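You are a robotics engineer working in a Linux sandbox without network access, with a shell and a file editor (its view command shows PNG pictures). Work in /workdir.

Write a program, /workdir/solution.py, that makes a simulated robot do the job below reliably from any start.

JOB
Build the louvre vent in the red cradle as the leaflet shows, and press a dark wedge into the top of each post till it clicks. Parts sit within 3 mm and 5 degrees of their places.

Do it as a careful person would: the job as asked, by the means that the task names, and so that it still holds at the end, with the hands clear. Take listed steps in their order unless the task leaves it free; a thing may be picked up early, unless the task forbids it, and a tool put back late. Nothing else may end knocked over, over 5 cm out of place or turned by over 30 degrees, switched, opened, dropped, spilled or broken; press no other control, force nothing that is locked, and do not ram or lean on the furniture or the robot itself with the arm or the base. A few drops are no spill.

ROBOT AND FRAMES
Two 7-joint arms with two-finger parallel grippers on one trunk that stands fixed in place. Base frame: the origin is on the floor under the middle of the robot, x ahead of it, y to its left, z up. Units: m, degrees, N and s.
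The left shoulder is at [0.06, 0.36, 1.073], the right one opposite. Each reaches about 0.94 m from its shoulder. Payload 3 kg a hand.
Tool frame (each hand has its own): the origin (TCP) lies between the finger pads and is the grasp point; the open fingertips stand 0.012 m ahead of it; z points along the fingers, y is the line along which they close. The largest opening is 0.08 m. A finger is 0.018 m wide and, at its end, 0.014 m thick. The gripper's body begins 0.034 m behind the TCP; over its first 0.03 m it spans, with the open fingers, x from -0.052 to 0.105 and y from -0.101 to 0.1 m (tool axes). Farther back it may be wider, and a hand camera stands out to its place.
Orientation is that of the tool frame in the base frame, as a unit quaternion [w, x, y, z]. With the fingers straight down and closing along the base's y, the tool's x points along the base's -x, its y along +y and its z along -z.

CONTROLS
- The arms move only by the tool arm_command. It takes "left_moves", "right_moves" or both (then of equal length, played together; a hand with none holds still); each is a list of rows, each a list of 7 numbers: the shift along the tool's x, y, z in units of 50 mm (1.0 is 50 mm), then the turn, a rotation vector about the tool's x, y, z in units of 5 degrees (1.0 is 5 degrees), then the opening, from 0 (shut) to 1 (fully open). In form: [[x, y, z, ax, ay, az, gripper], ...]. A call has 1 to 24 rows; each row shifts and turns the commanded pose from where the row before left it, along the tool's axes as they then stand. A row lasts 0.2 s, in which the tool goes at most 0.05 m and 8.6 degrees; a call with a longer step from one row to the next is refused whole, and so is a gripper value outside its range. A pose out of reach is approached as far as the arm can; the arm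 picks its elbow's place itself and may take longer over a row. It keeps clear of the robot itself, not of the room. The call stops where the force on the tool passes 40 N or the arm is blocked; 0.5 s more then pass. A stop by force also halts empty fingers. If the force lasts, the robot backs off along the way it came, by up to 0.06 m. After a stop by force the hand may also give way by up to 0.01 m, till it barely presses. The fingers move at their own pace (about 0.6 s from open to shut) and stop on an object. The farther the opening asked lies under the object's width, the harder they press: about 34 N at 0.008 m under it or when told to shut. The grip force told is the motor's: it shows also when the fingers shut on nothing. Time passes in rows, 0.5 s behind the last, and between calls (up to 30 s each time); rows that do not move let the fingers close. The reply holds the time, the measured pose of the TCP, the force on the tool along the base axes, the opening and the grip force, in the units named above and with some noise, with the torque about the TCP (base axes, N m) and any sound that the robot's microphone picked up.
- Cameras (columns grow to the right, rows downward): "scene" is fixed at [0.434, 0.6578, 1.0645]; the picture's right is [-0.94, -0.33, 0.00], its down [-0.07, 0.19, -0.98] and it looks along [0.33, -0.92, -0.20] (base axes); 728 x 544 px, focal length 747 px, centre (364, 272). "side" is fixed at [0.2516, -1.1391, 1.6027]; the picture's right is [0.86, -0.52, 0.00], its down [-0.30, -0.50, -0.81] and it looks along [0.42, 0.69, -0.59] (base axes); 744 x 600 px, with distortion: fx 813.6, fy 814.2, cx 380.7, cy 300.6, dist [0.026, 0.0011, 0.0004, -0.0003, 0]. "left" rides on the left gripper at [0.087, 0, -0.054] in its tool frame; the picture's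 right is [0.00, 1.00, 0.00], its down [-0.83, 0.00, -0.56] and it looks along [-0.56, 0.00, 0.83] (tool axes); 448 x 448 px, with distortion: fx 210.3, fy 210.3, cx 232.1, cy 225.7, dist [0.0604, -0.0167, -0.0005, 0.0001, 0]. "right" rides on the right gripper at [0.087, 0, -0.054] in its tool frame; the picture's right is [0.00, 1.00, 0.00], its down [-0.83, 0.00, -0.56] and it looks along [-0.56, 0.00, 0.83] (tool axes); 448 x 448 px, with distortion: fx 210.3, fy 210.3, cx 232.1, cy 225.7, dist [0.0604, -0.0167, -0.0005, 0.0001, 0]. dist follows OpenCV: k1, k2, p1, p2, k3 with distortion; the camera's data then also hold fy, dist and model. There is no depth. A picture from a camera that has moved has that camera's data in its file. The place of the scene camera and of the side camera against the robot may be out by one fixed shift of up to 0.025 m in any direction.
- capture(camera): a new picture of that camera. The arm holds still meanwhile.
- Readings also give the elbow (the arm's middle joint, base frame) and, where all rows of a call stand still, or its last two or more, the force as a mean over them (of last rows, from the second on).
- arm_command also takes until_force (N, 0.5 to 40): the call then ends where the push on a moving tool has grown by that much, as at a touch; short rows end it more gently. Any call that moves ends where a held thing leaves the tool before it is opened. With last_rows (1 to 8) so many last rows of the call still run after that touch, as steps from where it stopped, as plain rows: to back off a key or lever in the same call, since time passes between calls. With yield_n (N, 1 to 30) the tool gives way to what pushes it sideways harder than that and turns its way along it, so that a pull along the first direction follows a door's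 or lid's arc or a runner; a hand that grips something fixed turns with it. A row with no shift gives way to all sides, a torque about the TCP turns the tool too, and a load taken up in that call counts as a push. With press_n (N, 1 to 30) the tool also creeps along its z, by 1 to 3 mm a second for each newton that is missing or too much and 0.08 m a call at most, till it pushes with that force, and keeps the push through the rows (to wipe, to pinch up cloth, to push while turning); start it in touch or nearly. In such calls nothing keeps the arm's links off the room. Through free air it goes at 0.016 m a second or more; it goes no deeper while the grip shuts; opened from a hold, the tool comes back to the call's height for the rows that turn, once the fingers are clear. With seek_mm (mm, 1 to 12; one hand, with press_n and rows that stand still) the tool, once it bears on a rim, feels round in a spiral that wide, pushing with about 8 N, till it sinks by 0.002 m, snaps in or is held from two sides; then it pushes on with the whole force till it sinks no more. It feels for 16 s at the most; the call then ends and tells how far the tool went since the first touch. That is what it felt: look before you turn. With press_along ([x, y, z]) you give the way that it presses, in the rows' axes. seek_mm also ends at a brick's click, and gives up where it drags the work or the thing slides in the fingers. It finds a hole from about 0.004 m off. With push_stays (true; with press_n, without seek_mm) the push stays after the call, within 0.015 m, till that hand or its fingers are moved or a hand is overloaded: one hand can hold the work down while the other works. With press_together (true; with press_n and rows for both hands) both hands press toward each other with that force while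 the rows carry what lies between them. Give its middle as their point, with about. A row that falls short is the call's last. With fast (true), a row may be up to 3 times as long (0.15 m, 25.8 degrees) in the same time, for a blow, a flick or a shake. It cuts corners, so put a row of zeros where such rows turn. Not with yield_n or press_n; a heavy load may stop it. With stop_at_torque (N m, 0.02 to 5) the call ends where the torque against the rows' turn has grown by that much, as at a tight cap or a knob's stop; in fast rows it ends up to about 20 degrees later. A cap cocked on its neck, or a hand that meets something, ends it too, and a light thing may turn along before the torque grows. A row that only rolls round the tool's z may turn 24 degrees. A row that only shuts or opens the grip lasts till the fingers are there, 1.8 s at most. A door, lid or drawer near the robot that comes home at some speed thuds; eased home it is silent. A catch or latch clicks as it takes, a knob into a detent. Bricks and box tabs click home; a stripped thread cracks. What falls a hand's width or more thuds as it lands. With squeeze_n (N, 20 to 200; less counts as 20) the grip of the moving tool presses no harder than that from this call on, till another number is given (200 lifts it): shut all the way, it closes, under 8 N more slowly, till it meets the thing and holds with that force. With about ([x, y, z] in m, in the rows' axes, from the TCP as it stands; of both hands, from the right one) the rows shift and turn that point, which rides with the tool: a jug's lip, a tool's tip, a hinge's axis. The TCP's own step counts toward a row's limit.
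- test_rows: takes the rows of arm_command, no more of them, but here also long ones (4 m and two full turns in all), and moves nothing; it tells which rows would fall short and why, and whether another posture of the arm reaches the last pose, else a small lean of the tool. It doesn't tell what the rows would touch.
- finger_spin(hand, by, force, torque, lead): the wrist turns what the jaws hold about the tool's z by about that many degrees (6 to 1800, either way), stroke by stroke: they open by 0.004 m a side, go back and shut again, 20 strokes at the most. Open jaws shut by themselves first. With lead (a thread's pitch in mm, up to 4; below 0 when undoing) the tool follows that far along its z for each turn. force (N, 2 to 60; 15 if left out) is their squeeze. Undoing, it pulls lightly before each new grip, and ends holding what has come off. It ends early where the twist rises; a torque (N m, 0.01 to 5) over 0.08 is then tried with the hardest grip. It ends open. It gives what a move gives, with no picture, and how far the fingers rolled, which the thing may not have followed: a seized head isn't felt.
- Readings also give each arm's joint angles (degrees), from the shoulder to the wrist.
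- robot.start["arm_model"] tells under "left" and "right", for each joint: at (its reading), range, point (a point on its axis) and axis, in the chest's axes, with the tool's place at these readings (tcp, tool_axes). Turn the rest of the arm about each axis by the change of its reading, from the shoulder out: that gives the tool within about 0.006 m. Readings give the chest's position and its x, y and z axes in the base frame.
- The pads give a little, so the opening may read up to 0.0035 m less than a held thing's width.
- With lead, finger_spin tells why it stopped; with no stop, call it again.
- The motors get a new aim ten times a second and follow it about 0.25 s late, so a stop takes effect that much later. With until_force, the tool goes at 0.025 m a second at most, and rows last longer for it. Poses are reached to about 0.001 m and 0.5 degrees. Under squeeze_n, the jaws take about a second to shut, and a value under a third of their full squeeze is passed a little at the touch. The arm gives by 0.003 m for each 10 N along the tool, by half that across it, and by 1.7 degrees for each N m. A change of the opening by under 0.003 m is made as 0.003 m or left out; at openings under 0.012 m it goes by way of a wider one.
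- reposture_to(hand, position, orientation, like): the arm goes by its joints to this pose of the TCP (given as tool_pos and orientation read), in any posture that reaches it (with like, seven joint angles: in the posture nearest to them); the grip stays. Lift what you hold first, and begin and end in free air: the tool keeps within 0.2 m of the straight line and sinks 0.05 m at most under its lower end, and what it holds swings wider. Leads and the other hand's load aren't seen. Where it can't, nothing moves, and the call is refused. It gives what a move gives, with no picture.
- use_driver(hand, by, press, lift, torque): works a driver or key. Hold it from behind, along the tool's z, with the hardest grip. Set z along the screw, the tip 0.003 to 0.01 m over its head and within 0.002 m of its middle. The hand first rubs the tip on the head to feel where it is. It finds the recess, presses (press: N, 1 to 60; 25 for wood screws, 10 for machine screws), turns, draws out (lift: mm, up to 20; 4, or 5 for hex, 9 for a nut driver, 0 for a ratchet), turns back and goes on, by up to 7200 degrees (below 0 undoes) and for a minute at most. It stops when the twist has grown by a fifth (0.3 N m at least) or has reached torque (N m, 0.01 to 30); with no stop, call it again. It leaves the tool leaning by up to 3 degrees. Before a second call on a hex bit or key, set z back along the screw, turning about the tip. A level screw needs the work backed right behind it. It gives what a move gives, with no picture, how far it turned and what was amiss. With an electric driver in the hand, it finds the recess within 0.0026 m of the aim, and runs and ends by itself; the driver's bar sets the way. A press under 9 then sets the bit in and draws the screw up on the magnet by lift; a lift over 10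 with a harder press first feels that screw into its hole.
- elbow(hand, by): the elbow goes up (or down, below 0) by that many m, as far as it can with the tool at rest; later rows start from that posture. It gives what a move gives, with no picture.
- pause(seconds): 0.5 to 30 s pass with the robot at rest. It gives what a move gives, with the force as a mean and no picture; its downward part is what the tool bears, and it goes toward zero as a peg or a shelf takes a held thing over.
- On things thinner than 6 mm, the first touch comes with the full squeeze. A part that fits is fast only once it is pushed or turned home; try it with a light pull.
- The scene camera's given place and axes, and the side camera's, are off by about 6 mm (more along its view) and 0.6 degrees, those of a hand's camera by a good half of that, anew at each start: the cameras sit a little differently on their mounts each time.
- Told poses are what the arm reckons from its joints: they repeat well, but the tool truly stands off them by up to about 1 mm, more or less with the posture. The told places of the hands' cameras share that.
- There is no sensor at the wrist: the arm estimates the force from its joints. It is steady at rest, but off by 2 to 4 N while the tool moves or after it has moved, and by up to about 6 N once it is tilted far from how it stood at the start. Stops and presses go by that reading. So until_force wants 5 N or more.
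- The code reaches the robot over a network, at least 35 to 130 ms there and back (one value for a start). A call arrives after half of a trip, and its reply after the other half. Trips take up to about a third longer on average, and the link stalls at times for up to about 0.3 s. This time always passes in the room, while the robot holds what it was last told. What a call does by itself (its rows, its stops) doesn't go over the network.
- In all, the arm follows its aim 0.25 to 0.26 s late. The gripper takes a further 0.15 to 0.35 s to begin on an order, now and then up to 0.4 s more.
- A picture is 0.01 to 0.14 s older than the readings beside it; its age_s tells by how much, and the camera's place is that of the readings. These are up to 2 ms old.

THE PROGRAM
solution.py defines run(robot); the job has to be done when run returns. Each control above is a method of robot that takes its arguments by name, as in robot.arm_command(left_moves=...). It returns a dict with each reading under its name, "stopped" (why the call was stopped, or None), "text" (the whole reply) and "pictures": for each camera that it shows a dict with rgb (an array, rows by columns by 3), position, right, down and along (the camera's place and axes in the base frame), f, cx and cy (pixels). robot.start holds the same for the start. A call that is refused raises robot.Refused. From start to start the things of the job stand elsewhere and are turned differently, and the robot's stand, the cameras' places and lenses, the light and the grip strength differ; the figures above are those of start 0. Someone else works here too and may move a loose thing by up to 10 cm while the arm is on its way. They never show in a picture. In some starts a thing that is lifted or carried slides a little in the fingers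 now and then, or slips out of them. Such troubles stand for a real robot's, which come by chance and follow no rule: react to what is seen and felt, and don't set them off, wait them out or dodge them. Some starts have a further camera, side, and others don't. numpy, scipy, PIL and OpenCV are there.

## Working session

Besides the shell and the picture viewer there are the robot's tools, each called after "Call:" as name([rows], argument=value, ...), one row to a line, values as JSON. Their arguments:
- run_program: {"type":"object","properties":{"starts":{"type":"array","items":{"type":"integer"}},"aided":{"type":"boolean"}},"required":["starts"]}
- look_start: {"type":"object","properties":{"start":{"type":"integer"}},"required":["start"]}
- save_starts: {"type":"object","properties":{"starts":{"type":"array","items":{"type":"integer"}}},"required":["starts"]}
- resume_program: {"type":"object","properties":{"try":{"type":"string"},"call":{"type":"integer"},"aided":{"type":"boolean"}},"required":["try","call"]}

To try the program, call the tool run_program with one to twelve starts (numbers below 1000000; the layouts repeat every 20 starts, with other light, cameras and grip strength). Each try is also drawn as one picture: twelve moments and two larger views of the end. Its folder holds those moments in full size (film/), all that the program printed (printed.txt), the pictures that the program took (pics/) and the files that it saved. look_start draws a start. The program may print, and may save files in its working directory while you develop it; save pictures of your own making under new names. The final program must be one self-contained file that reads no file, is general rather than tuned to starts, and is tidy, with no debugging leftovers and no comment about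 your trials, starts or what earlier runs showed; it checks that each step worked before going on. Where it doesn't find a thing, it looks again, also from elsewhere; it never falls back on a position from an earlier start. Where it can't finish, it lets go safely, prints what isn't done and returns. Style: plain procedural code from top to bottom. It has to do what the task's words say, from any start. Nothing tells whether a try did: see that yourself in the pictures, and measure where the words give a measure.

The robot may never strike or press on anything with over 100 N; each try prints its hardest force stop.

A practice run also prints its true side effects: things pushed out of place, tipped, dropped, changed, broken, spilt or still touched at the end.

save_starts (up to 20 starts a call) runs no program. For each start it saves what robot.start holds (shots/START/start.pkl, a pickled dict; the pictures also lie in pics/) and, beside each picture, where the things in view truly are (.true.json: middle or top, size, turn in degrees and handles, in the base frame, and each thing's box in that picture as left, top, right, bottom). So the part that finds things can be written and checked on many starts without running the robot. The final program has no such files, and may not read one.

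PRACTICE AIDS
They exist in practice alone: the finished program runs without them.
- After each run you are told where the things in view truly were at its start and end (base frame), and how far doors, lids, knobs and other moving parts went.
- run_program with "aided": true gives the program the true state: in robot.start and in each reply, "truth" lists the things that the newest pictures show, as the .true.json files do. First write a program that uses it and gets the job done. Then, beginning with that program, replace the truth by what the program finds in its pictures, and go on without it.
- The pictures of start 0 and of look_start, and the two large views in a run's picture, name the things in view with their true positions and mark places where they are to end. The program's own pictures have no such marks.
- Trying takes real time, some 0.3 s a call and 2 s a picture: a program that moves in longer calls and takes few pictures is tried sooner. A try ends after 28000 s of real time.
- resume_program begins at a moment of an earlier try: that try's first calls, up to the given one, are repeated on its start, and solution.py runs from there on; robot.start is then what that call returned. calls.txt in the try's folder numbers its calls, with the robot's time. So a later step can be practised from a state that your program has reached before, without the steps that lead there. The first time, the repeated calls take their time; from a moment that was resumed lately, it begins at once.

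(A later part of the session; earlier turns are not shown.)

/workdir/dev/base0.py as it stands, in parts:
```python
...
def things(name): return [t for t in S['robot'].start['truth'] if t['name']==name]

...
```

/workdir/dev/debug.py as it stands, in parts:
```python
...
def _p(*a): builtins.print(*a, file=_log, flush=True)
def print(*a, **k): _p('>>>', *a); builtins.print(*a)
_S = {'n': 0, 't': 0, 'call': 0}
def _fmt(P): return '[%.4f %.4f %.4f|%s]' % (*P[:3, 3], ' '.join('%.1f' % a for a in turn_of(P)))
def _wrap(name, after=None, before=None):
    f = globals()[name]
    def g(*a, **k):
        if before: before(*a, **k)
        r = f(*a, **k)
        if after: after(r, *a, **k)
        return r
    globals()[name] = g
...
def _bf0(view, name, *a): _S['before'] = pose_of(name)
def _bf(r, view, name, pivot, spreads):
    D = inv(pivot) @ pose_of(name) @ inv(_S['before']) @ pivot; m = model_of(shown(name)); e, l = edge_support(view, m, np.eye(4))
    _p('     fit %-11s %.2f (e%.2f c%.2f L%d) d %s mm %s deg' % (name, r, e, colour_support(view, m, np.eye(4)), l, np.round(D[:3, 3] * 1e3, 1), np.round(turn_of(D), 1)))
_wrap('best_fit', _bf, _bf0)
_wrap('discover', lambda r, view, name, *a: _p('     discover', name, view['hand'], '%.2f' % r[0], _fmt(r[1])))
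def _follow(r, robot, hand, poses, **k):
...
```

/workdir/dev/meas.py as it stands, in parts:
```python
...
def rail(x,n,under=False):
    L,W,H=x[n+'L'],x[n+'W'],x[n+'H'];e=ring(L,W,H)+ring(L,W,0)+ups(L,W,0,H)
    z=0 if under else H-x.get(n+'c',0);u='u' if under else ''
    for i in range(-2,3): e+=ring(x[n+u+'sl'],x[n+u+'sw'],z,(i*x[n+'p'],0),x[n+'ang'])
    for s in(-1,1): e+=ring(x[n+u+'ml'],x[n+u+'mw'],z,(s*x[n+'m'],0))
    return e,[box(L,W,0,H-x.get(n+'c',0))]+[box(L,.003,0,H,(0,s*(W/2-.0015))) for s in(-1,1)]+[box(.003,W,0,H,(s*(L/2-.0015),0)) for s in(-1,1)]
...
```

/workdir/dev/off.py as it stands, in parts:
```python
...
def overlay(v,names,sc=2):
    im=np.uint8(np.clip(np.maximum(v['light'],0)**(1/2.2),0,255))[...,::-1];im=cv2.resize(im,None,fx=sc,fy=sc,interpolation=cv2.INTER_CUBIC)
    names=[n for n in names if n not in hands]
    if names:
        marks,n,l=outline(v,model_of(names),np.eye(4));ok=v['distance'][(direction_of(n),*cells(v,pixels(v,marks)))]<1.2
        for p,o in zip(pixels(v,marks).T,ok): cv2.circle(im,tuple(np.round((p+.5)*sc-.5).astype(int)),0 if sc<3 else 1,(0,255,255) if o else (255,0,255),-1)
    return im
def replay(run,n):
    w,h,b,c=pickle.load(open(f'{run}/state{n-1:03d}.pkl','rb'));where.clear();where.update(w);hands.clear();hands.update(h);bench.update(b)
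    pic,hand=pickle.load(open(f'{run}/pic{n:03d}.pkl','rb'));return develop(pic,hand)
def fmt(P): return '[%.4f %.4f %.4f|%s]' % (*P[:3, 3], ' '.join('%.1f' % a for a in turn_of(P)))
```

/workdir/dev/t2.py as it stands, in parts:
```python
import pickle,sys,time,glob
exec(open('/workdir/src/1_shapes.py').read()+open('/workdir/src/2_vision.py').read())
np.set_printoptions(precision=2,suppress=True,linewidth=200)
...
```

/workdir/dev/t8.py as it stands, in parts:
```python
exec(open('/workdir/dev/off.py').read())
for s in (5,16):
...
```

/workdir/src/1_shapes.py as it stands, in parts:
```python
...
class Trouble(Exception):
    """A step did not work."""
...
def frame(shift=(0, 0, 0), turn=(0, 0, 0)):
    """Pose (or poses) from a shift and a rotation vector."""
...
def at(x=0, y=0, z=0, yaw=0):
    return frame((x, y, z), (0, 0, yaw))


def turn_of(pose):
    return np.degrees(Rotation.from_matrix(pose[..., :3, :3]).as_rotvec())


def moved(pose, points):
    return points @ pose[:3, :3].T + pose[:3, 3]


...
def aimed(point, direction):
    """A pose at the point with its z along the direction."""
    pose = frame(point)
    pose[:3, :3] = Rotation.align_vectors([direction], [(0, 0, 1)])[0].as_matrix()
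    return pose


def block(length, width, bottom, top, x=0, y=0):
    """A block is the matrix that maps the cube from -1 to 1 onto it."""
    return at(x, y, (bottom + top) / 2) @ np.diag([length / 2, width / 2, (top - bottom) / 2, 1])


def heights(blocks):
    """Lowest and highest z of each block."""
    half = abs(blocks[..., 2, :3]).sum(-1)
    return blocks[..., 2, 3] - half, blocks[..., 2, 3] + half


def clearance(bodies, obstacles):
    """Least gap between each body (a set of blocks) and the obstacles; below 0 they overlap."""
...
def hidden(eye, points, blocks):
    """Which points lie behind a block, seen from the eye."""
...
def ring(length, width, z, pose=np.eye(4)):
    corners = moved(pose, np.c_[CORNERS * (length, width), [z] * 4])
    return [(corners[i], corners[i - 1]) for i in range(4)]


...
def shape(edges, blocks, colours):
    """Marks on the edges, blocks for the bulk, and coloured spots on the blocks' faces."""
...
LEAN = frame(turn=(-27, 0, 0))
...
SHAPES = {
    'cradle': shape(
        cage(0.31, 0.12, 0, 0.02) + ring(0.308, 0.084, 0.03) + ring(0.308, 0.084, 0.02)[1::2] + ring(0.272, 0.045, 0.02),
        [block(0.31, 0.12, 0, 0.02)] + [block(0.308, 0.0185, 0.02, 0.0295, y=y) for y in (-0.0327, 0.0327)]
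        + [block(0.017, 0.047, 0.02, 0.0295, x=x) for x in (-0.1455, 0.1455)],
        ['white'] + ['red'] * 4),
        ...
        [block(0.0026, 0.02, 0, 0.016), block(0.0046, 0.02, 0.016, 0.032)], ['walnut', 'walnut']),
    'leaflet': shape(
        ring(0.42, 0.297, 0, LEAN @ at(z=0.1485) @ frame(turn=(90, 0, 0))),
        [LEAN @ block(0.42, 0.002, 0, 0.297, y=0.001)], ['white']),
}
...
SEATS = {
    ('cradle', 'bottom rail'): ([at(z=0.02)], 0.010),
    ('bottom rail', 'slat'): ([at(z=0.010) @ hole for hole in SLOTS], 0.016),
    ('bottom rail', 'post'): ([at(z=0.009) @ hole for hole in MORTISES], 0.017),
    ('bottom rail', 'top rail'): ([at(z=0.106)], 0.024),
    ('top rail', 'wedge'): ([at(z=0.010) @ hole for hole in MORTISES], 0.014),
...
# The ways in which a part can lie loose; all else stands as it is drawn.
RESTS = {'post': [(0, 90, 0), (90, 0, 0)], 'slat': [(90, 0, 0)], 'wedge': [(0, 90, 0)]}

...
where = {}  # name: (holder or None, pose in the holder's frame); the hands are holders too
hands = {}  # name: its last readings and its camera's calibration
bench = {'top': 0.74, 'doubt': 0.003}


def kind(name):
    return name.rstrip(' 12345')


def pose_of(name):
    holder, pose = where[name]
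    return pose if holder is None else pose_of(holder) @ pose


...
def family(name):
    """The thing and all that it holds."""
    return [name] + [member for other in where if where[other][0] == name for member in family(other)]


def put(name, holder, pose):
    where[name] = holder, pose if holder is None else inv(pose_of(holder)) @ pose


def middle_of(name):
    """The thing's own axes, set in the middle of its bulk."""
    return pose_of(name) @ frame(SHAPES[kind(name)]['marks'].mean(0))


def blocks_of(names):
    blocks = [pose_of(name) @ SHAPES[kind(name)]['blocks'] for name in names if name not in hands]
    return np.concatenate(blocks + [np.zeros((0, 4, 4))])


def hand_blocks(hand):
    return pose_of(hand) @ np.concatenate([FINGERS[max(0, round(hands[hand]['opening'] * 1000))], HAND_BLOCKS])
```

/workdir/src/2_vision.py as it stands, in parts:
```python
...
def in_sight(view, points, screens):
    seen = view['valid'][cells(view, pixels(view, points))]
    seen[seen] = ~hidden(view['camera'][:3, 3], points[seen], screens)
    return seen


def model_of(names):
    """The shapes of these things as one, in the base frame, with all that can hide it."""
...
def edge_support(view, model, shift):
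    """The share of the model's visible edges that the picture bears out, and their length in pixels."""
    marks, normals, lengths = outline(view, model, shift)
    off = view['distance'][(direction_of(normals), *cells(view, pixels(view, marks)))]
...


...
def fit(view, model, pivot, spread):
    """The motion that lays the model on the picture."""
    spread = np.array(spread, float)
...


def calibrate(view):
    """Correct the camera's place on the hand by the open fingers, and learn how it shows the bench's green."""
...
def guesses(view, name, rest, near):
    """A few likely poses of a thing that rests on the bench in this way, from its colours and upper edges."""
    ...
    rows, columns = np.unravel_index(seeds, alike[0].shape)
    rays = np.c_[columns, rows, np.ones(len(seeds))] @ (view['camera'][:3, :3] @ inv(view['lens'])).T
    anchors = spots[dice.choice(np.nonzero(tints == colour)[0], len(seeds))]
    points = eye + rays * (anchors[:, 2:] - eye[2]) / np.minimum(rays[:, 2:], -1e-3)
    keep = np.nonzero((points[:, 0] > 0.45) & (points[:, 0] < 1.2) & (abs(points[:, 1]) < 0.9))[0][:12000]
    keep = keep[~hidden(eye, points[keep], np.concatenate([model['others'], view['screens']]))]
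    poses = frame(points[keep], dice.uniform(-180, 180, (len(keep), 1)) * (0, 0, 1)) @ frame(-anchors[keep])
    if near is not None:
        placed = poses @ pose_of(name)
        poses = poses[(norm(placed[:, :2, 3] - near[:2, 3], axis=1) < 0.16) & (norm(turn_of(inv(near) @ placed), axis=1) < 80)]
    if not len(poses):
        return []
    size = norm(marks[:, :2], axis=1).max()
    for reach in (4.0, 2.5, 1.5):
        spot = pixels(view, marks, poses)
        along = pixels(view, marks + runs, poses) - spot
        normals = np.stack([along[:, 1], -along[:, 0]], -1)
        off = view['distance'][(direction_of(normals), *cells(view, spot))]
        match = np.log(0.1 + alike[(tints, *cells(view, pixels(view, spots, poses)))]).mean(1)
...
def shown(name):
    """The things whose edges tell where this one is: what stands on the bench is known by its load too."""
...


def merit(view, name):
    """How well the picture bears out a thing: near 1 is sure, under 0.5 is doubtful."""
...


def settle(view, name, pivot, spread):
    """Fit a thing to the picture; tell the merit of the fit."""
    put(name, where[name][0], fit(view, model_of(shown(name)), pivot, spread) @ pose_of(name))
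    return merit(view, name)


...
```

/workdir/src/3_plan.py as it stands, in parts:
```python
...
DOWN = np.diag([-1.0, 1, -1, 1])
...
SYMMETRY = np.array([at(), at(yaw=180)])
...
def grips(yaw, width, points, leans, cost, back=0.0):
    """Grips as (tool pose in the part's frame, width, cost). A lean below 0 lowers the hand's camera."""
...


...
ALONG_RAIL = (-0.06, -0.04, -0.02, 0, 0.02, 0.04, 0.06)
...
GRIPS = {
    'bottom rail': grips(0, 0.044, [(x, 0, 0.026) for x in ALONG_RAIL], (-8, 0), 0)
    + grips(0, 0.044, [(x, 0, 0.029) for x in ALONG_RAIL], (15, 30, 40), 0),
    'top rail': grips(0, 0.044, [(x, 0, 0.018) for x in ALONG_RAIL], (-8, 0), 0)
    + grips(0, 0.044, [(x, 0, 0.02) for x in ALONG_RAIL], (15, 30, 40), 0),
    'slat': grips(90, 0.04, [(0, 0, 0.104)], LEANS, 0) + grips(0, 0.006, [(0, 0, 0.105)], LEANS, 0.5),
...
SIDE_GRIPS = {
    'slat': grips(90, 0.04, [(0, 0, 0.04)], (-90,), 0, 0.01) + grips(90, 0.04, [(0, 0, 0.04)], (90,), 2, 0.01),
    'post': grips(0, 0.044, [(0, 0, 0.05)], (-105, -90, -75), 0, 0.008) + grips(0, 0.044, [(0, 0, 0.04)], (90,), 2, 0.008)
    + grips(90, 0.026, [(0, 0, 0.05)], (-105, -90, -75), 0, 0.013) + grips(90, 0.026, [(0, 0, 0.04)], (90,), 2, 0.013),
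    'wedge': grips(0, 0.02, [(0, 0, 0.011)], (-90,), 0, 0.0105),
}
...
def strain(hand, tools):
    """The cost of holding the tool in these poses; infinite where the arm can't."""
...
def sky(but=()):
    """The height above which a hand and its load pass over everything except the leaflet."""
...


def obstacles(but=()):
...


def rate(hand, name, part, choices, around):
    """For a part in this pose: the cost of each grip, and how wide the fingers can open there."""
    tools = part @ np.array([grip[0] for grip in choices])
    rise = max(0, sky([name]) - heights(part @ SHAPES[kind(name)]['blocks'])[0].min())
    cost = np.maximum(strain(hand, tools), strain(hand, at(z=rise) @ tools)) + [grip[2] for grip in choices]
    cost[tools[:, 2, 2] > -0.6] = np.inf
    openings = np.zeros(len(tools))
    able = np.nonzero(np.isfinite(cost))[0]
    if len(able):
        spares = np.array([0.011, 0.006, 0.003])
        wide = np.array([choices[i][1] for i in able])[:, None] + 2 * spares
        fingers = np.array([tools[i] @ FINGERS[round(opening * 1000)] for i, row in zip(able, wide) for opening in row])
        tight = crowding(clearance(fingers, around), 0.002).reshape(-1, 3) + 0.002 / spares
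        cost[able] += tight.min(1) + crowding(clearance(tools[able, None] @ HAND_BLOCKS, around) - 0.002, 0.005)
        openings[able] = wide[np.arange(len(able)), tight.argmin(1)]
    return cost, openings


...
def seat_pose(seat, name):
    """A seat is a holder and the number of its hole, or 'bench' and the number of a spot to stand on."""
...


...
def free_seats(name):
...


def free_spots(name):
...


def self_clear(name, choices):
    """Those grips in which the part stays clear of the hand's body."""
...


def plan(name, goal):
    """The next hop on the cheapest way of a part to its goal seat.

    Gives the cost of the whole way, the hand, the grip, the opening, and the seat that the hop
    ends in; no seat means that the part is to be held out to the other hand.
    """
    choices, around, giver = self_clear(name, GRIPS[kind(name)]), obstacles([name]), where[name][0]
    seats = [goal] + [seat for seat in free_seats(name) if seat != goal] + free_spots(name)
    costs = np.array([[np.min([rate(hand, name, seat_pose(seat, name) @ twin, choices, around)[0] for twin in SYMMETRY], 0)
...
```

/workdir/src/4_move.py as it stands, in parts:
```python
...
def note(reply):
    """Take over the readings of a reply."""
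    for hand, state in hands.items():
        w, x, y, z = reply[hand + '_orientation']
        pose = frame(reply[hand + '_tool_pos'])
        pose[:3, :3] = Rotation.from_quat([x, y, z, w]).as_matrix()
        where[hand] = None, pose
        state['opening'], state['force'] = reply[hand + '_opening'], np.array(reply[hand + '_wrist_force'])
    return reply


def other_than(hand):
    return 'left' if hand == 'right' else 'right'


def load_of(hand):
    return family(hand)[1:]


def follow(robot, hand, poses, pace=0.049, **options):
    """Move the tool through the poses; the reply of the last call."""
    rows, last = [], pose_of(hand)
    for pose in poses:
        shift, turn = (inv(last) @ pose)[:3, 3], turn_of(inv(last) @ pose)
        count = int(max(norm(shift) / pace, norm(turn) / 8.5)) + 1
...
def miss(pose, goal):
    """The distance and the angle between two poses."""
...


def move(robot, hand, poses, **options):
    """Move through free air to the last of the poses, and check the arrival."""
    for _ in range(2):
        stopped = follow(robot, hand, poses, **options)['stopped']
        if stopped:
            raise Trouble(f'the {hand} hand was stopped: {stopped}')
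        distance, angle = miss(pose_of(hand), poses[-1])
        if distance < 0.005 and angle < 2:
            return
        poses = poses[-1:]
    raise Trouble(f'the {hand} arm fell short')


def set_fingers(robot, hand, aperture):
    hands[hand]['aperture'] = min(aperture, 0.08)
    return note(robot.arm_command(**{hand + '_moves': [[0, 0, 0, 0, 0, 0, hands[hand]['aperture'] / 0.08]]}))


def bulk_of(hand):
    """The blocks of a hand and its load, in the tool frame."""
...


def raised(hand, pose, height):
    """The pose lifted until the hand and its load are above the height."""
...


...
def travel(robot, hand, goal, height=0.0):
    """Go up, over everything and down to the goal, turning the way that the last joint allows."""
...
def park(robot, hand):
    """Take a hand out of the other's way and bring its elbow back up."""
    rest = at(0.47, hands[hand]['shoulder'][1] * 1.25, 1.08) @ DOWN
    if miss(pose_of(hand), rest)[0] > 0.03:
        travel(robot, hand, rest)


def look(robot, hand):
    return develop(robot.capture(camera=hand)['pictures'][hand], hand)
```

View /tmp/a.png

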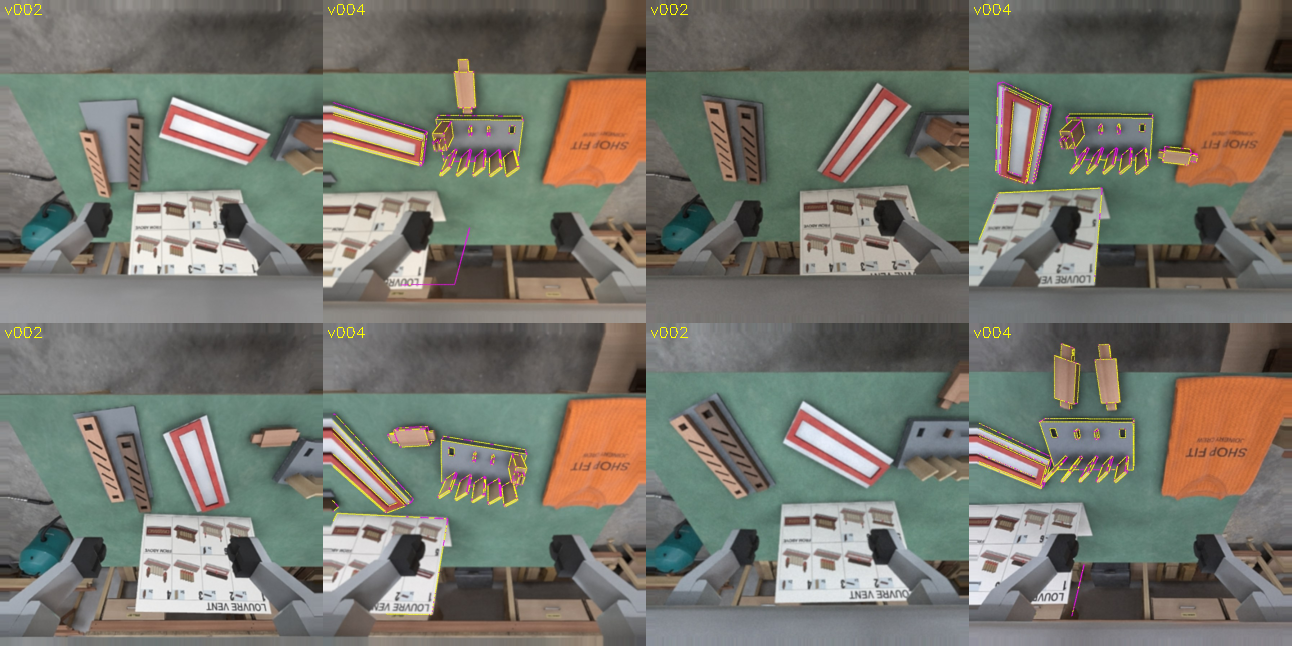

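```bash
cd /workdir; cp -r src /tmp/src_v1; python3 - <<'E'
p='src/1_shapes.py';s=open(p).read()
s=s.replace("""    'leaflet': shape(
        ring(0.42, 0.297, 0, LEAN @ at(z=0.1485) @ frame(turn=(90, 0, 0))),
        [LEAN @ block(0.42, 0.002, 0, 0.297, y=0.001)], ['white']),""","""    'leaflet': shape(
        np.delete(ring(0.42, 0.18, 0, LEAN @ at(z=0.09) @ frame(turn=(90, 0, 0))), 1, 0),
        [LEAN @ block(0.42, 0.002, 0, 0.18, y=0.001), LEAN @ block(0.42, 0.002, 0.18, 0.297, y=0.001)], ['white']),""")
s=s.replace("""RESTS = {'post': [(0, 90, 0), (90, 0, 0)], 'slat': [(90, 0, 0)], 'wedge': [(0, 90, 0)]}""",
"""RESTS = {'post': [(0, 90, 0), (90, 0, 0), (0, 0, 0)], 'slat': [(90, 0, 0), (55, 0, 0), (15, 0, 0)],
         'wedge': [(0, 90, 0), (0, 0, 0)]}
FIXTURES = ('cradle', 'rack', 'leaflet')  # these stand level on the bench""")
s=s.replace("""bench = {'top': 0.74, 'doubt': 0.003}""","""bench = {'top': 0.74, 'doubt': 0.003}
lost = set()  # things that have to be looked for
setbacks = []  # (hand, tool pose) where a grip or an insertion failed
sounds = []  # all that the microphone has heard
clicked = set()  # wedges that were pressed home""")
open(p,'w').write(s)

p='src/2_vision.py';s=open(p).read()
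s=s.replace("""        placed = poses @ pose_of(name)
        poses = poses[(norm(placed[:, :2, 3] - near[:2, 3], axis=1) < 0.16) & (norm(turn_of(inv(near) @ placed), axis=1) < 80)]
""","""        (centre, radius, angle), placed = near, poses @ pose_of(name)
        poses = poses[(norm(placed[:, :2, 3] - centre[:2, 3], axis=1) < radius)
                      & (norm(turn_of(inv(centre) @ placed), axis=1) < angle)]
""")
a=s.index("def settle(")
s=s[:a]+'''def sight(view, name):
    """The share of a thing that lies in the picture and is not hidden by other things."""
    model = model_of(shown(name))
    return in_sight(view, model['marks'], np.concatenate([model['others'], view['screens']])).mean()


def line_of_sight(view, name):
    middle = middle_of(name)[:3, 3]
    return aimed(middle, middle - view['camera'][:3, 3])


def settle(view, name, pivot, spread):
    """Fit a thing to the picture, but not into the bench; tell the merit of the fit."""
    put(name, where[name][0], fit(view, model_of(shown(name)), pivot, spread) @ pose_of(name))
    sunk = bench['top'] - 0.001 - heights(blocks_of([name]))[0].min()
    if sunk > 0.001 and where[name][0] is None and name not in FIXTURES:
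        ray = line_of_sight(view, name)[:3, 2]
        where[name] = None, frame(ray * sunk / min(ray[2], -0.3)) @ pose_of(name)
    return merit(view, name)


def best_fit(view, name, pivot, spreads):
    """Fit with each of the spreads; a wider one has to fit clearly better to be believed."""
    start, best = where[name], (-1, None)
    for spread in spreads:
        where[name] = start
        if best[0] < 0.95:
            worth = settle(view, name, pivot, spread)
            if worth > best[0] + 0.05:
                best = worth, where[name]
    where[name] = best[1]
    return best[0]


def discover(view, name, near=None):
    """The best fit of a loose thing, anywhere or near (a pose, a radius, an angle): its merit and its pose."""
    start, best = where[name], (0, pose_of(name))
    others = blocks_of(other for other in where if other not in family(name))
    for rest in RESTS.get(kind(name), [(0, 0, 0)]):
        for pose in guesses(view, name, rest, near):
            where[name] = None, pose
            if name in FIXTURES:
                worth = settle(view, name, middle_of(name), (0.005, 0.005, bench['doubt'], 0.3, 0.3, 2))
            else:
                worth = best_fit(view, name, line_of_sight(view, name), [(0.004, 0.004, 0.012, 5, 5, 4), (0.005, 0.005, 0.03, 15, 15, 6)])
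            if worth > best[0] and clearance(blocks_of([name])[None], others)[0] > -0.008:
                best = worth, pose_of(name)
    where[name] = start
    return best
'''
open(p,'w').write(s)

p='src/3_plan.py';s=open(p).read()
s=s.replace("""    + grips(0, 0.044, [(x, 0, 0.02) for x in ALONG_RAIL], (15, 30, 40), 0),""","""    + grips(0, 0.044, [(x, 0, 0.021) for x in ALONG_RAIL], (0, 15, 30, 40), 0.5),""")
s=s.replace("""    cost[tools[:, 2, 2] > -0.6] = np.inf
""","""    cost[tools[:, 2, 2] > -0.6] = np.inf
    for pose in [pose for failed, pose in setbacks if failed == hand]:
        cost += 8 * ((norm((tools - pose)[:, :3, 3], axis=1) < 0.015) & (norm(turn_of(inv(pose) @ tools), axis=1) < 10))
""")
s=s.replace("""    cost[able] += tight.min(1)""","""    cost[able] += tight.min(1)""")
s=s.replace("""    openings = np.zeros(len(tools))
    able""","""    openings = np.zeros(len(tools))
    able""")
a=s.index("def plan(")
s=s[:a]+'''def ways(name, goal):
    """The seats open to a part, the cost from each on to the goal, and that of the way through each by hand and grip."""
    choices, around = self_clear(name, GRIPS[kind(name)]), obstacles([name])
    seats = [goal] + [seat for seat in free_seats(name) if seat != goal] + free_spots(name)
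    costs = np.array([[np.min([rate(hand, name, seat_pose(seat, name) @ twin, choices, around)[0] for twin in SYMMETRY], 0)
                       for hand in hands] for seat in seats])
    hop = (costs[:, None] + costs[None]).min((2, 3)) + [[17 if seat[0] == 'bench' else 5] for seat in seats]
    togo = np.r_[0, np.full(len(seats) - 1, np.inf)]
    for _ in range(3):
        togo = np.minimum(togo, (hop + togo).min(1))
    return seats, togo, costs + togo[:, None, None]


def best_grip(name, goal):
    """The cost of a part's cheapest way to its goal seat, and the hand, grip and opening that it begins with."""
    choices, around, giver = self_clear(name, GRIPS[kind(name)]), obstacles([name]), where[name][0]
    if giver in hands:
        around = np.concatenate([around, hand_blocks(giver)])
    onward, options = ways(name, goal)[2], []
    for h, hand in enumerate(hands):
        if hand != giver:
            cost, openings = rate(hand, name, pose_of(name), choices, around)
            options += zip(cost + onward[:, h].min(0), itertools.repeat(hand), choices, openings)
        if kind(name) in SIDE_GRIPS and giver is None:
            cost, openings = rate(hand, name, pose_of(name), SIDE_GRIPS[kind(name)], around)
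            options += zip(cost + 8 + onward[:, 1 - h].min(), itertools.repeat(hand), SIDE_GRIPS[kind(name)], openings)
    return min(options, key=lambda option: option[0])


def best_seat(name, goal):
    """For a part as it is held: the cost of its cheapest way, and the seat, twin pose and opening that it leads through."""
    hand, held = where[name]
    seats, togo, _ = ways(name, goal)
    options = []
    for (seat, onward), twin in itertools.product(zip(seats, togo), SYMMETRY):
        cost, opening = rate(hand, name, seat_pose(seat, name) @ twin, [(inv(held), hands[hand]['width'], 0)], obstacles())
        options.append((cost[0] + onward, seat, twin, opening[0]))
    return min(options, key=lambda option: option[0])
'''
open(p,'w').write(s)

p='src/4_move.py';s=open(p).read()
s=s.replace("""        state['opening'], state['force'] = reply[hand + '_opening'], np.array(reply[hand + '_wrist_force'])
    return reply
""","""        state['opening'], state['force'] = reply[hand + '_opening'], np.array(reply[hand + '_wrist_force'])
    if reply.get('heard'):
        sounds.append(str(reply['heard']))
    for hand, state in hands.items():
        for name in load_of(hand):
            if state['opening'] < state['width'] / 2:
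                lose(name)
                raise Trouble(f'the {kind(name)} has slipped out of the fingers')
    return reply


def lose(name):
    \"\"\"Note that a thing is not where it was thought to be; it is likely to lie below there.\"\"\"
    lost.add(name)
    if where[name][0] is not None:
        where[name] = None, at(*middle_of(name)[:2, 3], bench['top'])
""")
s=s.replace("""    raise Trouble(f'the {hand} arm fell short')
""","""    setbacks.append((hand, poses[-1]))
    raise Trouble(f'the {hand} arm fell short')
""")
s=s.replace("""        if stopped:
            raise Trouble(f'the {hand} hand was stopped: {stopped}')
""","""        if stopped:
            setbacks.append((hand, poses[-1]))
            lost.update({'cradle', 'rack'} & set(where))
            raise Trouble(f'the {hand} hand was stopped: {stopped}')
""")
s=s.replace('''def set_fingers(''','''def creep(robot, hand, poses, force=7):
    """Move slowly through the poses until something is touched."""
    return follow(robot, hand, poses, pace=0.004, until_force=force)


def set_fingers(''')
s=s.replace('''"""Take a hand out of the other's way and bring its elbow back up."""''','''"""Take a hand out of the other's way."""''')
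s=s.replace('''def look(robot''','''def back_off(robot):
    """Lift both hands clear of everything and bring the elbows up."""
    for hand in hands:
        clear = raised(hand, pose_of(hand), sky())
        if miss(pose_of(hand), clear)[0] > 0.002:
            follow(robot, hand, [clear], pace=0.02)
        note(robot.elbow(hand=hand, by=0.2))


def look(robot''')
open(p,'w').write(s)
E
cat > src/5_track.py <<'E'


# ---------------------------------------------------------------- keeping track of things

PLAIN, SURE, DOUBTFUL, ABSENT = 0.75, 0.62, 0.45, 0.3  # merits of a fit
LOOKOUTS = [('right', at(0.66, -0.30, 1.12)), ('left', at(0.66, 0.20, 1.12)), ('right', at(0.70, -0.05, 1.06)),
            ('left', at(0.68, 0.42, 1.06)), ('right', at(0.70, -0.50, 1.06)), ('left', at(0.66, 0.05, 1.06, -70)),
            ('right', at(0.66, -0.15, 1.06, 70)), ('left', at(0.56, 0.15, 1.04)), ('right', at(0.56, -0.25, 1.04))]


def track(view, name, anywhere=False):
    """Update a thing that rests on the bench, with all it holds; it may have been shifted. Tell the merit."""
    start = where[name]
    if name in FIXTURES:
        where[name] = None, at(*start[1][:2, 3], bench['top'], turn_of(start[1])[2])
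        spreads = [(0.003, 0.003, 0.001, 0.3, 0.3, 1), (0.012, 0.012, 0.001, 0.3, 0.3, 5)]
    else:
        spreads = [(0.003, 0.003, 0.003, 2, 2, 2), (0.01, 0.01, 0.008, 6, 6, 6)]
    worth = best_fit(view, name, middle_of(name), spreads)
    if worth < SURE or anywhere:
        found, pose = discover(view, name, (start[1], 0.16, 60))
        if found > worth + 0.05:
            worth, where[name] = found, (None, pose)
    if worth < DOUBTFUL:
        where[name] = start
    elif name in FIXTURES:
        bench['top'] += 0.3 * (pose_of(name)[2, 3] - bench['top'])
    return worth


def track_seated(view, name):
    """Update a part that sits in a holder, where it has a little play and may lean."""
    holder, pose = where[name]
    poses = [seat @ twin for seat in SEATS[kind(holder), kind(name)][0] for twin in SYMMETRY]
    where[name] = holder, min(poses, key=lambda seat: norm(seat - pose))
    if 'rail' not in name:
        return best_fit(view, name, pose_of(name), [(0.0003, 0.0003, 0.001, 0.7, 0.7, 0.7), (0.001, 0.001, 0.005, 3, 3, 2)])
    if len(family(name)) > 1:
        return settle(view, name, pose_of(name), (0.0006, 0.0005, 0.0005, 0.3, 0.2, 0.2))
    return best_fit(view, name, pose_of(name), [(0.0006, 0.0005, 0.0005, 0.3, 0.2, 0.2), (0.002, 0.002, 0.004, 3, 2, 1)])


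def track_held(view, name):
    """Update a part in the fingers, where it can slide along the pads and turn on them."""
    spreads = [(0.001, 0.0004, 0.001, 0.3, 0.6, 0.5), (0.004, 0.0006, 0.004, 0.5, 4, 1), (0.008, 0.0006, 0.008, 0.5, 12, 1)]
    return best_fit(view, name, pose_of(where[name][0]), spreads)


def which_end_up(view, name):
    """Tell the top of a loose part from its foot: a post's tenon is longer and split there, a wedge is thicker."""
    marks = SHAPES[kind(name)]['marks']
    middle = {'post': 0.057, 'wedge': 0.016, 'slat': 0.055}[kind(name)]
    ends, options = abs(marks[:, 2] - middle) > 0.85 * middle, []
    for pose in (pose_of(name), pose_of(name) @ at(z=2 * middle) @ frame(turn=(0, 180, 0))):
        put(name, where[name][0], pose)
        if kind(name) == 'slat':
            options.append((pose[2, 2] + 0.2 * (not options), where[name]))
            continue
        settle(view, name, middle_of(name), (0.001, 0.001, 0.001, 1, 2, 1))
        model = model_of([name])
        share = edge_support(view, dict(model, marks=model['marks'][ends], runs=model['runs'][ends]), np.eye(4))[0]
        options.append((share + 0.05 * (not options), where[name]))
    where[name] = max(options, key=lambda option: option[0])[1]


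def observe(robot, hand, name=None, anywhere=False):
    """Look from where the hand is; update the hand's load, and the named thing with its holders."""
    view = look(robot, hand)
    for part in load_of(hand):
        if track_held(view, part) < ABSENT:
            follow(robot, hand, [pose_of(hand)])
    chain = [name] if name in where else []
    while chain and where[chain[0]][0] not in (None, *hands):
        chain.insert(0, where[chain[0]][0])
    for thing in chain:
        if where[thing][0] in hands:
            best_fit(view, thing, middle_of(thing), [(0.003, 0.003, 0.003, 1, 1, 1), (0.008, 0.008, 0.008, 5, 5, 5)])
            continue
        if where[thing][0] is None:
            gone = sight(view, thing) > 0.1 and track(view, thing, anywhere) < DOUBTFUL
        else:
            gone = track_seated(view, thing) < ABSENT and len(family(thing)) == 1 and sight(view, thing) > 0.3
        if gone:
            lose(thing)
            raise Trouble(f'the {kind(thing)} is not where it was')
    return view


def view_from(robot, hand, pose):
    park(robot, other_than(hand))
    if not load_of(hand):
        hands[hand]['aperture'] = 0.08
    travel(robot, hand, pose @ DOWN)
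    view = observe(robot, hand)
    for name in ('cradle', 'rack'):
        if name in where and name not in lost and sight(view, name) > 0.5:
            track(view, name)
    return view


def overlook(point, side=0):
    """A hand and a pose from which it looks down on a point, or slantwise from one side."""
    y = np.clip(point[1] + 0.13 * side, -0.6, 0.6)
    return 'left' if y > 0 else 'right', at(np.clip(point[0] - 0.04, 0.5, 0.74), y, sky() + 0.08, -25 * side)


def locate(view, name, near):
    """How well the picture shows the thing where it fits best, loose or in a seat; and that place."""
    start = where[name]
    worth, pose = discover(view, name, near)
    where[name] = None, pose
    options = [(worth * min(1, 0.4 + sight(view, name)), where[name])]
    for seat in free_seats(name):
        put(name, seat[0], seat_pose(seat, name))
        if merit(view, name) > ABSENT / 2 and kind(name) in RESTS:
            options.append((track_seated(view, name) + 0.15, where[name]))
    where[name] = start
    return max(options, key=lambda option: option[0])


def find(robot, name, views=(), near=None):
    """Look for a thing in these views, then from place after place; look closer at a doubtful find."""
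    lookouts = [] if views else [overlook(pose_of(name)[:2, 3], side) for side in (0, 1, -1)]
    lookouts += LOOKOUTS[len(views):]
    while views or lookouts:
        views = views or [view_from(robot, *lookouts.pop(0))]
        worth, place = max((locate(view, name, near) for view in views), key=lambda option: option[0])
        start, views = where[name], ()
        if DOUBTFUL < worth < PLAIN:
            where[name] = place
            worth, place = locate(view_from(robot, *overlook(middle_of(name)[:2, 3])), name, near)
        where[name] = place if worth > SURE else start
        if worth > SURE:
            lost.discard(name)
            return
    raise Trouble(f'the {kind(name)} is not to be found')


def survey(robot):
    """Calibrate both cameras and find the things of the job."""
    views = []
    for hand, pose in LOOKOUTS[:2]:
        for nudge in (at(), at(x=-0.06, z=-0.05), at(x=-0.1, z=-0.1), at(x=0.04, z=-0.1)):
            travel(robot, hand, nudge @ pose @ DOWN)
            view = look(robot, hand)
            if calibrate(view):
                views.append(view)
                break
        else:
            raise Trouble(f"the {hand} hand's camera does not show its fingers")
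    where['leaflet'] = None, at(x=1, yaw=-90)
    worth, pose = max((discover(view, 'leaflet', (pose_of('leaflet'), 1, 45)) for view in views), key=lambda option: option[0])
    where['leaflet'] = None, pose
    if worth < DOUBTFUL:
        del where['leaflet']
    for name in ('cradle', 'rack', 'top rail', 'bottom rail'):
        where[name] = None, np.eye(4)
        lost.add(name)
        for part in ('slat', 'wedge') * (name == 'rack'):
            where.update({f'{part} {i + 1}': ('rack', seat) for i, seat in enumerate(SEATS['rack', part][0])})
        find(robot, name, views)
    bench.update(top=(pose_of('cradle')[2, 3] + pose_of('rack')[2, 3]) / 2, doubt=0.001)
    view = view_from(robot, *overlook(pose_of('rack')[:2, 3]))
    where.update({f'post {i + 1}': ('rack', seat) for i, seat in enumerate(SEATS['rack', 'post'][0])})
    for name in family('rack')[1:]:
        if sight(view, name) > 0.3 and track_seated(view, name) < ABSENT:
            lose(name)
    for name in sorted(lost):
        find(robot, name, [view, *views])
E
rm src/5_job.py; cat > src/6_job.py <<'E'


# ---------------------------------------------------------------- picking up and seating

def pick(robot, name, hand, grip, opening):
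    """Take a part with this grip, unless it turns out to lie so differently that a new plan is due."""
    giver = where[name][0] if where[name][0] in hands else None
    height, expected = max(sky(), heights(blocks_of([name]))[1].max() + 0.02), pose_of(name)
    if not giver:
        park(robot, other_than(hand))
    hands[hand]['aperture'] = min(opening, 0.08)
    travel(robot, hand, raised(hand, expected @ grip[0], height), height)
    for first in (True, False):
        view = observe(robot, hand, name, anywhere=first)
        if kind(name) in RESTS and where[name][0] in (None, *hands):
            which_end_up(view, name)
        distance, angle = miss(pose_of(name), expected)
        if distance > 0.02 or angle > 15:
            return
        goal = pose_of(name) @ grip[0]
        hover = raised(hand, goal, heights(blocks_of([name]))[1].max() + 0.015)
        if pose_of(hand)[2, 3] - hover[2, 3] < 0.035:
            break
        move(robot, hand, [at(z=0.03) @ hover, hover])
    move(robot, hand, [at(z=0.03) @ goal])
    creep(robot, hand, [at(z=0.022) @ goal, goal], 8)
    if miss(pose_of(hand), goal)[0] < 0.005:
        set_fingers(robot, hand, 0)
    if abs(hands[hand]['opening'] - grip[1]) > 0.003:
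        set_fingers(robot, hand, opening)
        move(robot, hand, [at(z=0.04) @ pose_of(hand)], pace=0.02)
        setbacks.append((hand, goal))
        raise Trouble(f'the fingers did not get hold of the {kind(name)}')
    where[name] = hand, inv(grip[0])
    hands[hand]['width'] = grip[1]
    if giver:
        set_fingers(robot, giver, hands[giver]['width'] + 0.02)
        move(robot, giver, [pose_of(giver) @ at(z=-0.14)])
    else:
        move(robot, hand, [at(z=0.01) @ goal, at(z=0.03) @ goal], pace=0.02)


def hold_out(robot, name):
    """Hold a part upright from the side, where the other hand can best take it."""
    hand, held = where[name]
    park(robot, other_than(hand))
    side = np.sign(hands[hand]['shoulder'][1])
    tools = np.array([at(0.63, 0, sky() + 0.1, yaw) @ inv(held) for yaw in range(0, 360, 15)])
    travel(robot, hand, tools[np.argmin(strain(hand, tools) + 3 * (tools[:, :2, 2] @ (-0.34, 0.94 * side)))])
    observe(robot, hand)


def viewpoint(hand, tool):
    """A pose near the tool's goal from which the hand's camera sees both ends of the cradle past a held rail."""
    eye, bulk, around, cradle = hands[hand]['eye'], bulk_of(hand), obstacles(), pose_of('cradle')
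    marks = SHAPES['cradle']['marks']
    ends = moved(cradle, np.concatenate([marks[marks[:, 0] > 0.12], marks[marks[:, 0] < -0.12]]))
    best = -np.inf, tool
    for yaw, x, y, z in itertools.product((0, 90, -90), (-0.04, 0, 0.04, 0.08), (0, -0.14, 0.14), (0, 0.05)):
        pose = cradle @ at(yaw=yaw) @ inv(cradle) @ tool
        pose = raised(hand, frame((pose @ (x, y, 0, 0))[:3] * (1, 1, 0)) @ pose, sky() + z)
        local = moved(inv(pose @ eye), ends)
        seen = abs(local[:, :2]).max(1) < 0.92 * local[:, 2]
        seen &= ~hidden((pose @ eye)[:3, 3], ends, np.concatenate([pose @ bulk, around]))
        shares = [end.mean() for end in np.array_split(seen, 2)]
        worth = min(shares) + sum(shares) / 4 - abs(y) - 2 * z - abs(x) - 0.05 * strain(hand, pose)
        if worth > best[0] and clearance(pose @ bulk[None], around)[0] > 0.012:
            best = worth, pose
    return best[1]


def feel(robot, hand):
    """Feel round for the hole with the part bearing on its rim."""
    down = (-pose_of(hand)[2, :3]).tolist()
    return note(robot.arm_command(**{hand + '_moves': [[0] * 7] * 5}, press_n=10, seek_mm=3, press_along=down))


def insert(robot, name, seat, twin):
    """Set the held part into a seat and keep hold of it. False if so much has changed that a new plan is due."""
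    (hand, held), holder, expected = where[name], seat[0], seat_pose(seat, name)
    depth = 0 if holder == 'bench' else SEATS[kind(holder), kind(name)][1]

    def tool(lift):
        return at(z=lift) @ seat_pose(seat, name) @ twin @ inv(where[name][1])

    def changed():
        distance, angle = miss(inv(where[name][1]), inv(held))
        return miss(seat_pose(seat, name), expected)[0] > 0.02 or distance > 0.006 or angle > 6

    park(robot, other_than(hand))
    travel(robot, hand, viewpoint(hand, tool(0)) if 'rail' in name else raised(hand, tool(0), sky()))
    observe(robot, hand, holder, anywhere=True)
    if changed():
        return False
    if 'rail' in name:
        travel(robot, hand, tool(depth + 0.022))
    elif pose_of(hand)[2, 3] > tool(depth + 0.04)[2, 3]:
        move(robot, hand, [at(z=pose_of(hand)[2, 3] - tool(0)[2, 3] - 0.005) @ tool(0), tool(depth + 0.022)])
    for _ in range(3):
        observe(robot, hand, holder)
        if changed():
            return False
        creep(robot, hand, [tool(depth + 0.012), tool(-0.003)])
        if pose_of(hand)[2, 3] - tool(0)[2, 3] > 0.004 and holder != 'bench':
            feel(robot, hand)
        observe(robot, hand)
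        high = (pose_of(name) - seat_pose(seat, name))[2, 3]
        if high < 0.004 and miss(pose_of(name), seat_pose(seat, name) @ twin)[0] < 0.008:
            return True
        move(robot, hand, [at(z=depth + 0.022 - min(high, depth)) @ pose_of(hand)], pace=0.02)
    setbacks.append((hand, tool(0)))
    raise Trouble(f'the {kind(name)} does not go into its seat')


def release(robot, name, seat, twin, opening):
    hand = where[name][0]
    put(name, None if seat[0] == 'bench' else seat[0], seat_pose(seat, name) @ twin)
    set_fingers(robot, hand, opening)
    move(robot, hand, [at(z=0.035) @ pose_of(hand)], pace=0.025)
    observe(robot, hand, name)


def press_home(robot, hand, name, since):
    """Press straight down, harder each time, until a click is among the sounds from this one on."""
    for force in (20, 28, 36):
        if not any('snap' in sound or 'click' in sound for sound in sounds[since:]):
            follow(robot, hand, [at(z=-0.024) @ pose_of(hand)], pace=0.002, until_force=force)
    if any('snap' in sound or 'click' in sound for sound in sounds[since:]):
        clicked.add(name)


def sits(name, seat):
    """Whether a part, as last seen, is well within its tolerance of the seat."""
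    if where[name][0] != seat[0]:
        return False
    middle = frame(SHAPES[kind(name)]['marks'].mean(0))
    distance, angle = min((miss(middle_of(name), seat_pose(seat, name) @ twin @ middle) for twin in SYMMETRY),
                          key=lambda pair: pair[1])
    return name in clicked or distance < 0.0028 and angle < (1.5 if 'rail' in name else 4.5)


def advance(robot, name, goal):
    """Do the next thing that brings a part nearer to its goal seat."""
    hand = where[name][0]
    if hand in hands:
        cost, seat, twin, opening = best_seat(name, goal)
        if np.isfinite(cost):
            since = len(sounds)
            if insert(robot, name, seat, twin):
                if kind(name) == 'wedge' and seat == goal:
                    press_home(robot, hand, name, since)
                release(robot, name, seat, twin, opening)
            return
        hold_out(robot, name)
    cost, hand, grip, opening = best_grip(name, goal)
    if not np.isfinite(cost):
        if where[name][0] is None:
            lose(name)
        raise Trouble(f'no arm can bring the {kind(name)} to its seat')
    pick(robot, name, hand, grip, opening)


def bring(robot, name, goal):
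    """Carry a part to its seat, hop by hop, and see that it sits."""
    troubles = 0
    for _ in range(30):
        try:
            if troubles < 0:
                troubles = -troubles
                back_off(robot)
            for thing in sorted(lost, key=lambda thing: thing not in FIXTURES):
                find(robot, thing, near=(pose_of(thing), 0.4, 85) if thing in FIXTURES else None)
            if sits(name, goal):
                return
            advance(robot, name, goal)
        except Trouble as trouble:
            print(trouble)
            if troubles >= 6:
                raise
            troubles = -troubles - 1
    raise Trouble(f'the {kind(name)} does not come to sit')


# ---------------------------------------------------------------- the job

STEPS = [('cradle', 'bottom rail'), ('bottom rail', 'slat'), ('bottom rail', 'post'),
         ('bottom rail', 'top rail'), ('top rail', 'wedge')]


def fill(robot, holder, part):
    """Fill all the holder's seats for this kind of part, the hardest to reach first."""
    goals = [(holder, i) for i in range(len(SEATS[holder, part][0]))]
    parts = [name for name in where if kind(name) == part]
    while goals:
        options = [min((best_grip(name, goal)[0], name, goal) for name in parts) for goal in goals]
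        _, name, goal = max(options, key=lambda option: option[0] if option[0] < 16 else -option[0])
        bring(robot, name, goal)
        goals.remove(goal)
        parts.remove(name)


def run(robot):
    start = robot.start
    for hand in ('left', 'right'):
        chest = np.array(start['chest position']) + np.array(start['arm_model'][hand]['point'][1]) @ start['chest axes']
        hands[hand] = {'shoulder': chest, 'aperture': 0.08, 'mount': np.eye(4), 'green': np.zeros(3)}
    note(start)
    try:
        survey(robot)
        for holder, part in STEPS:
            fill(robot, holder, part)
        for hand in hands:
            park(robot, hand)
        print('The vent is built.')
    except Trouble as trouble:
        print('Not done:', trouble)
E
python3 - <<'E'
p='/workdir/dev/debug.py';s=open(p).read()
s=s.replace("""def _bf(r, view, name, pivot, spreads):
""","""def _bf(r, view, name, pivot, spreads):
    if _S.get('quiet'): return
""")
s=s.replace("""_wrap('discover', lambda r, view, name, *a: _p('     discover', name, view['hand'], '%.2f' % r[0], _fmt(r[1])))""",
"""_wrap('discover', lambda r, view, name, *a: (_S.update(quiet=0), _p('     discover', name, view['hand'], '%.2f' % r[0], _fmt(r[1]))), lambda *a: _S.update(quiet=1))
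_wrap('locate', lambda r, view, name, *a: _p('     locate', name, '%.2f' % r[0], r[1][0]))
_wrap('find', None, lambda robot, name, *a, **k: _p('FIND', _S['call'], name))
def _weu0(view, name): _S['z0'] = pose_of(name)[:3, 2]; _S['shares'] = []
_wrap('edge_support', lambda r, *a: _S.get('shares', []).append(round(float(r[0]), 2)))
_wrap('which_end_up', lambda r, view, name: _p('     end_up', _S['shares'], 'FLIP' if pose_of(name)[:3, 2] @ _S['z0'] < 0 else ''), _weu0)""")
open(p,'w').write(s)
E
./build.sh; cat > dev/t9.py <<'E'
# leaflet finder on survey pictures of runs
exec(open('/workdir/dev/off.py').read())
for run in sys.argv[1:]:
    out=[]
    for n in(2,4):
        v=replay(run,n);calibrate(v);where['leaflet']=None,at(x=1,yaw=-90);t=time.time();w,P=discover(v,'leaflet',(pose_of('leaflet'),1,45));out.append('%.2f %s %.1fs'%(w,fmt(P),time.time()-t))
    print(run[-7:],*out)
E
python3 dev/t9.py runs/009*; python3 -c "
exec(open('/workdir/dev/off.py').read());print(SHAPES['leaflet']['marks'][:,2].round(2)[::25])"
```

```text
1350 solution.py
start22 0.68 [0.9504 -0.0757 0.7359|-0.1 -0.0 -92.0] 0.4s 0.56 [0.9471 -0.1155 0.7413|0.0 0.0 -85.5] 0.4s
start23 0.92 [0.9983 -0.1463 0.7409|-0.0 0.0 -85.7] 0.4s 0.86 [1.0020 -0.1438 0.7436|0.0 0.1 -85.5] 0.4s
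start25 0.50 [1.0390 -0.1727 0.7398|0.0 0.0 -106.9] 0.4s 0.85 [1.0071 -0.1774 0.7418|-0.1 -0.1 -93.4] 0.4s
start28 0.59 [1.0202 -0.2306 0.7398|0.1 0.1 -82.5] 0.4s 0.75 [1.0146 -0.3073 0.7401|0.0 0.0 -87.5] 0.4s
start32 0.92 [0.9470 -0.2063 0.7408|-0.0 0.0 -88.0] 0.4s 0.40 [1.1597 -0.3019 0.7410|0.0 -0.0 -45.8] 0.4s
start36 0.84 [0.9622 -0.2480 0.7427|-0.0 0.0 -89.5] 0.4s 0.34 [1.1220 -0.2655 0.7406|0.0 -0.0 -62.6] 0.4s
[0.16 0.11 0.07 0.03 0.02 0.06 0.11 0.15 0.   0.   0.   0.   0.   0.   0.   0.  ]
```

```bash
cd /workdir; cat > dev/t9.py <<'E'
exec(open('/workdir/dev/off.py').read())
ims=[]
for run in sys.argv[1:]:
    out=[]
    for n in(2,4):
        v=replay(run,n);calibrate(v);where['leaflet']=None,at(x=1,yaw=-90);t=time.time();w,P=discover(v,'leaflet',(pose_of('leaflet'),1,45));out.append('%.2f %s %.1fs'%(w,fmt(P),time.time()-t))
        where['leaflet']=None,P
        if n==2: ims.append(overlay(v,['leaflet'],2)[380:800,150:800])
    print(run[-7:],*out)
cv2.imwrite('/tmp/a.png',np.vstack([np.hstack(ims[i:i+2]) for i in(0,2,4)]))
E
python3 dev/t9.py runs/009* >/dev/null
```

```text
(no output)
```

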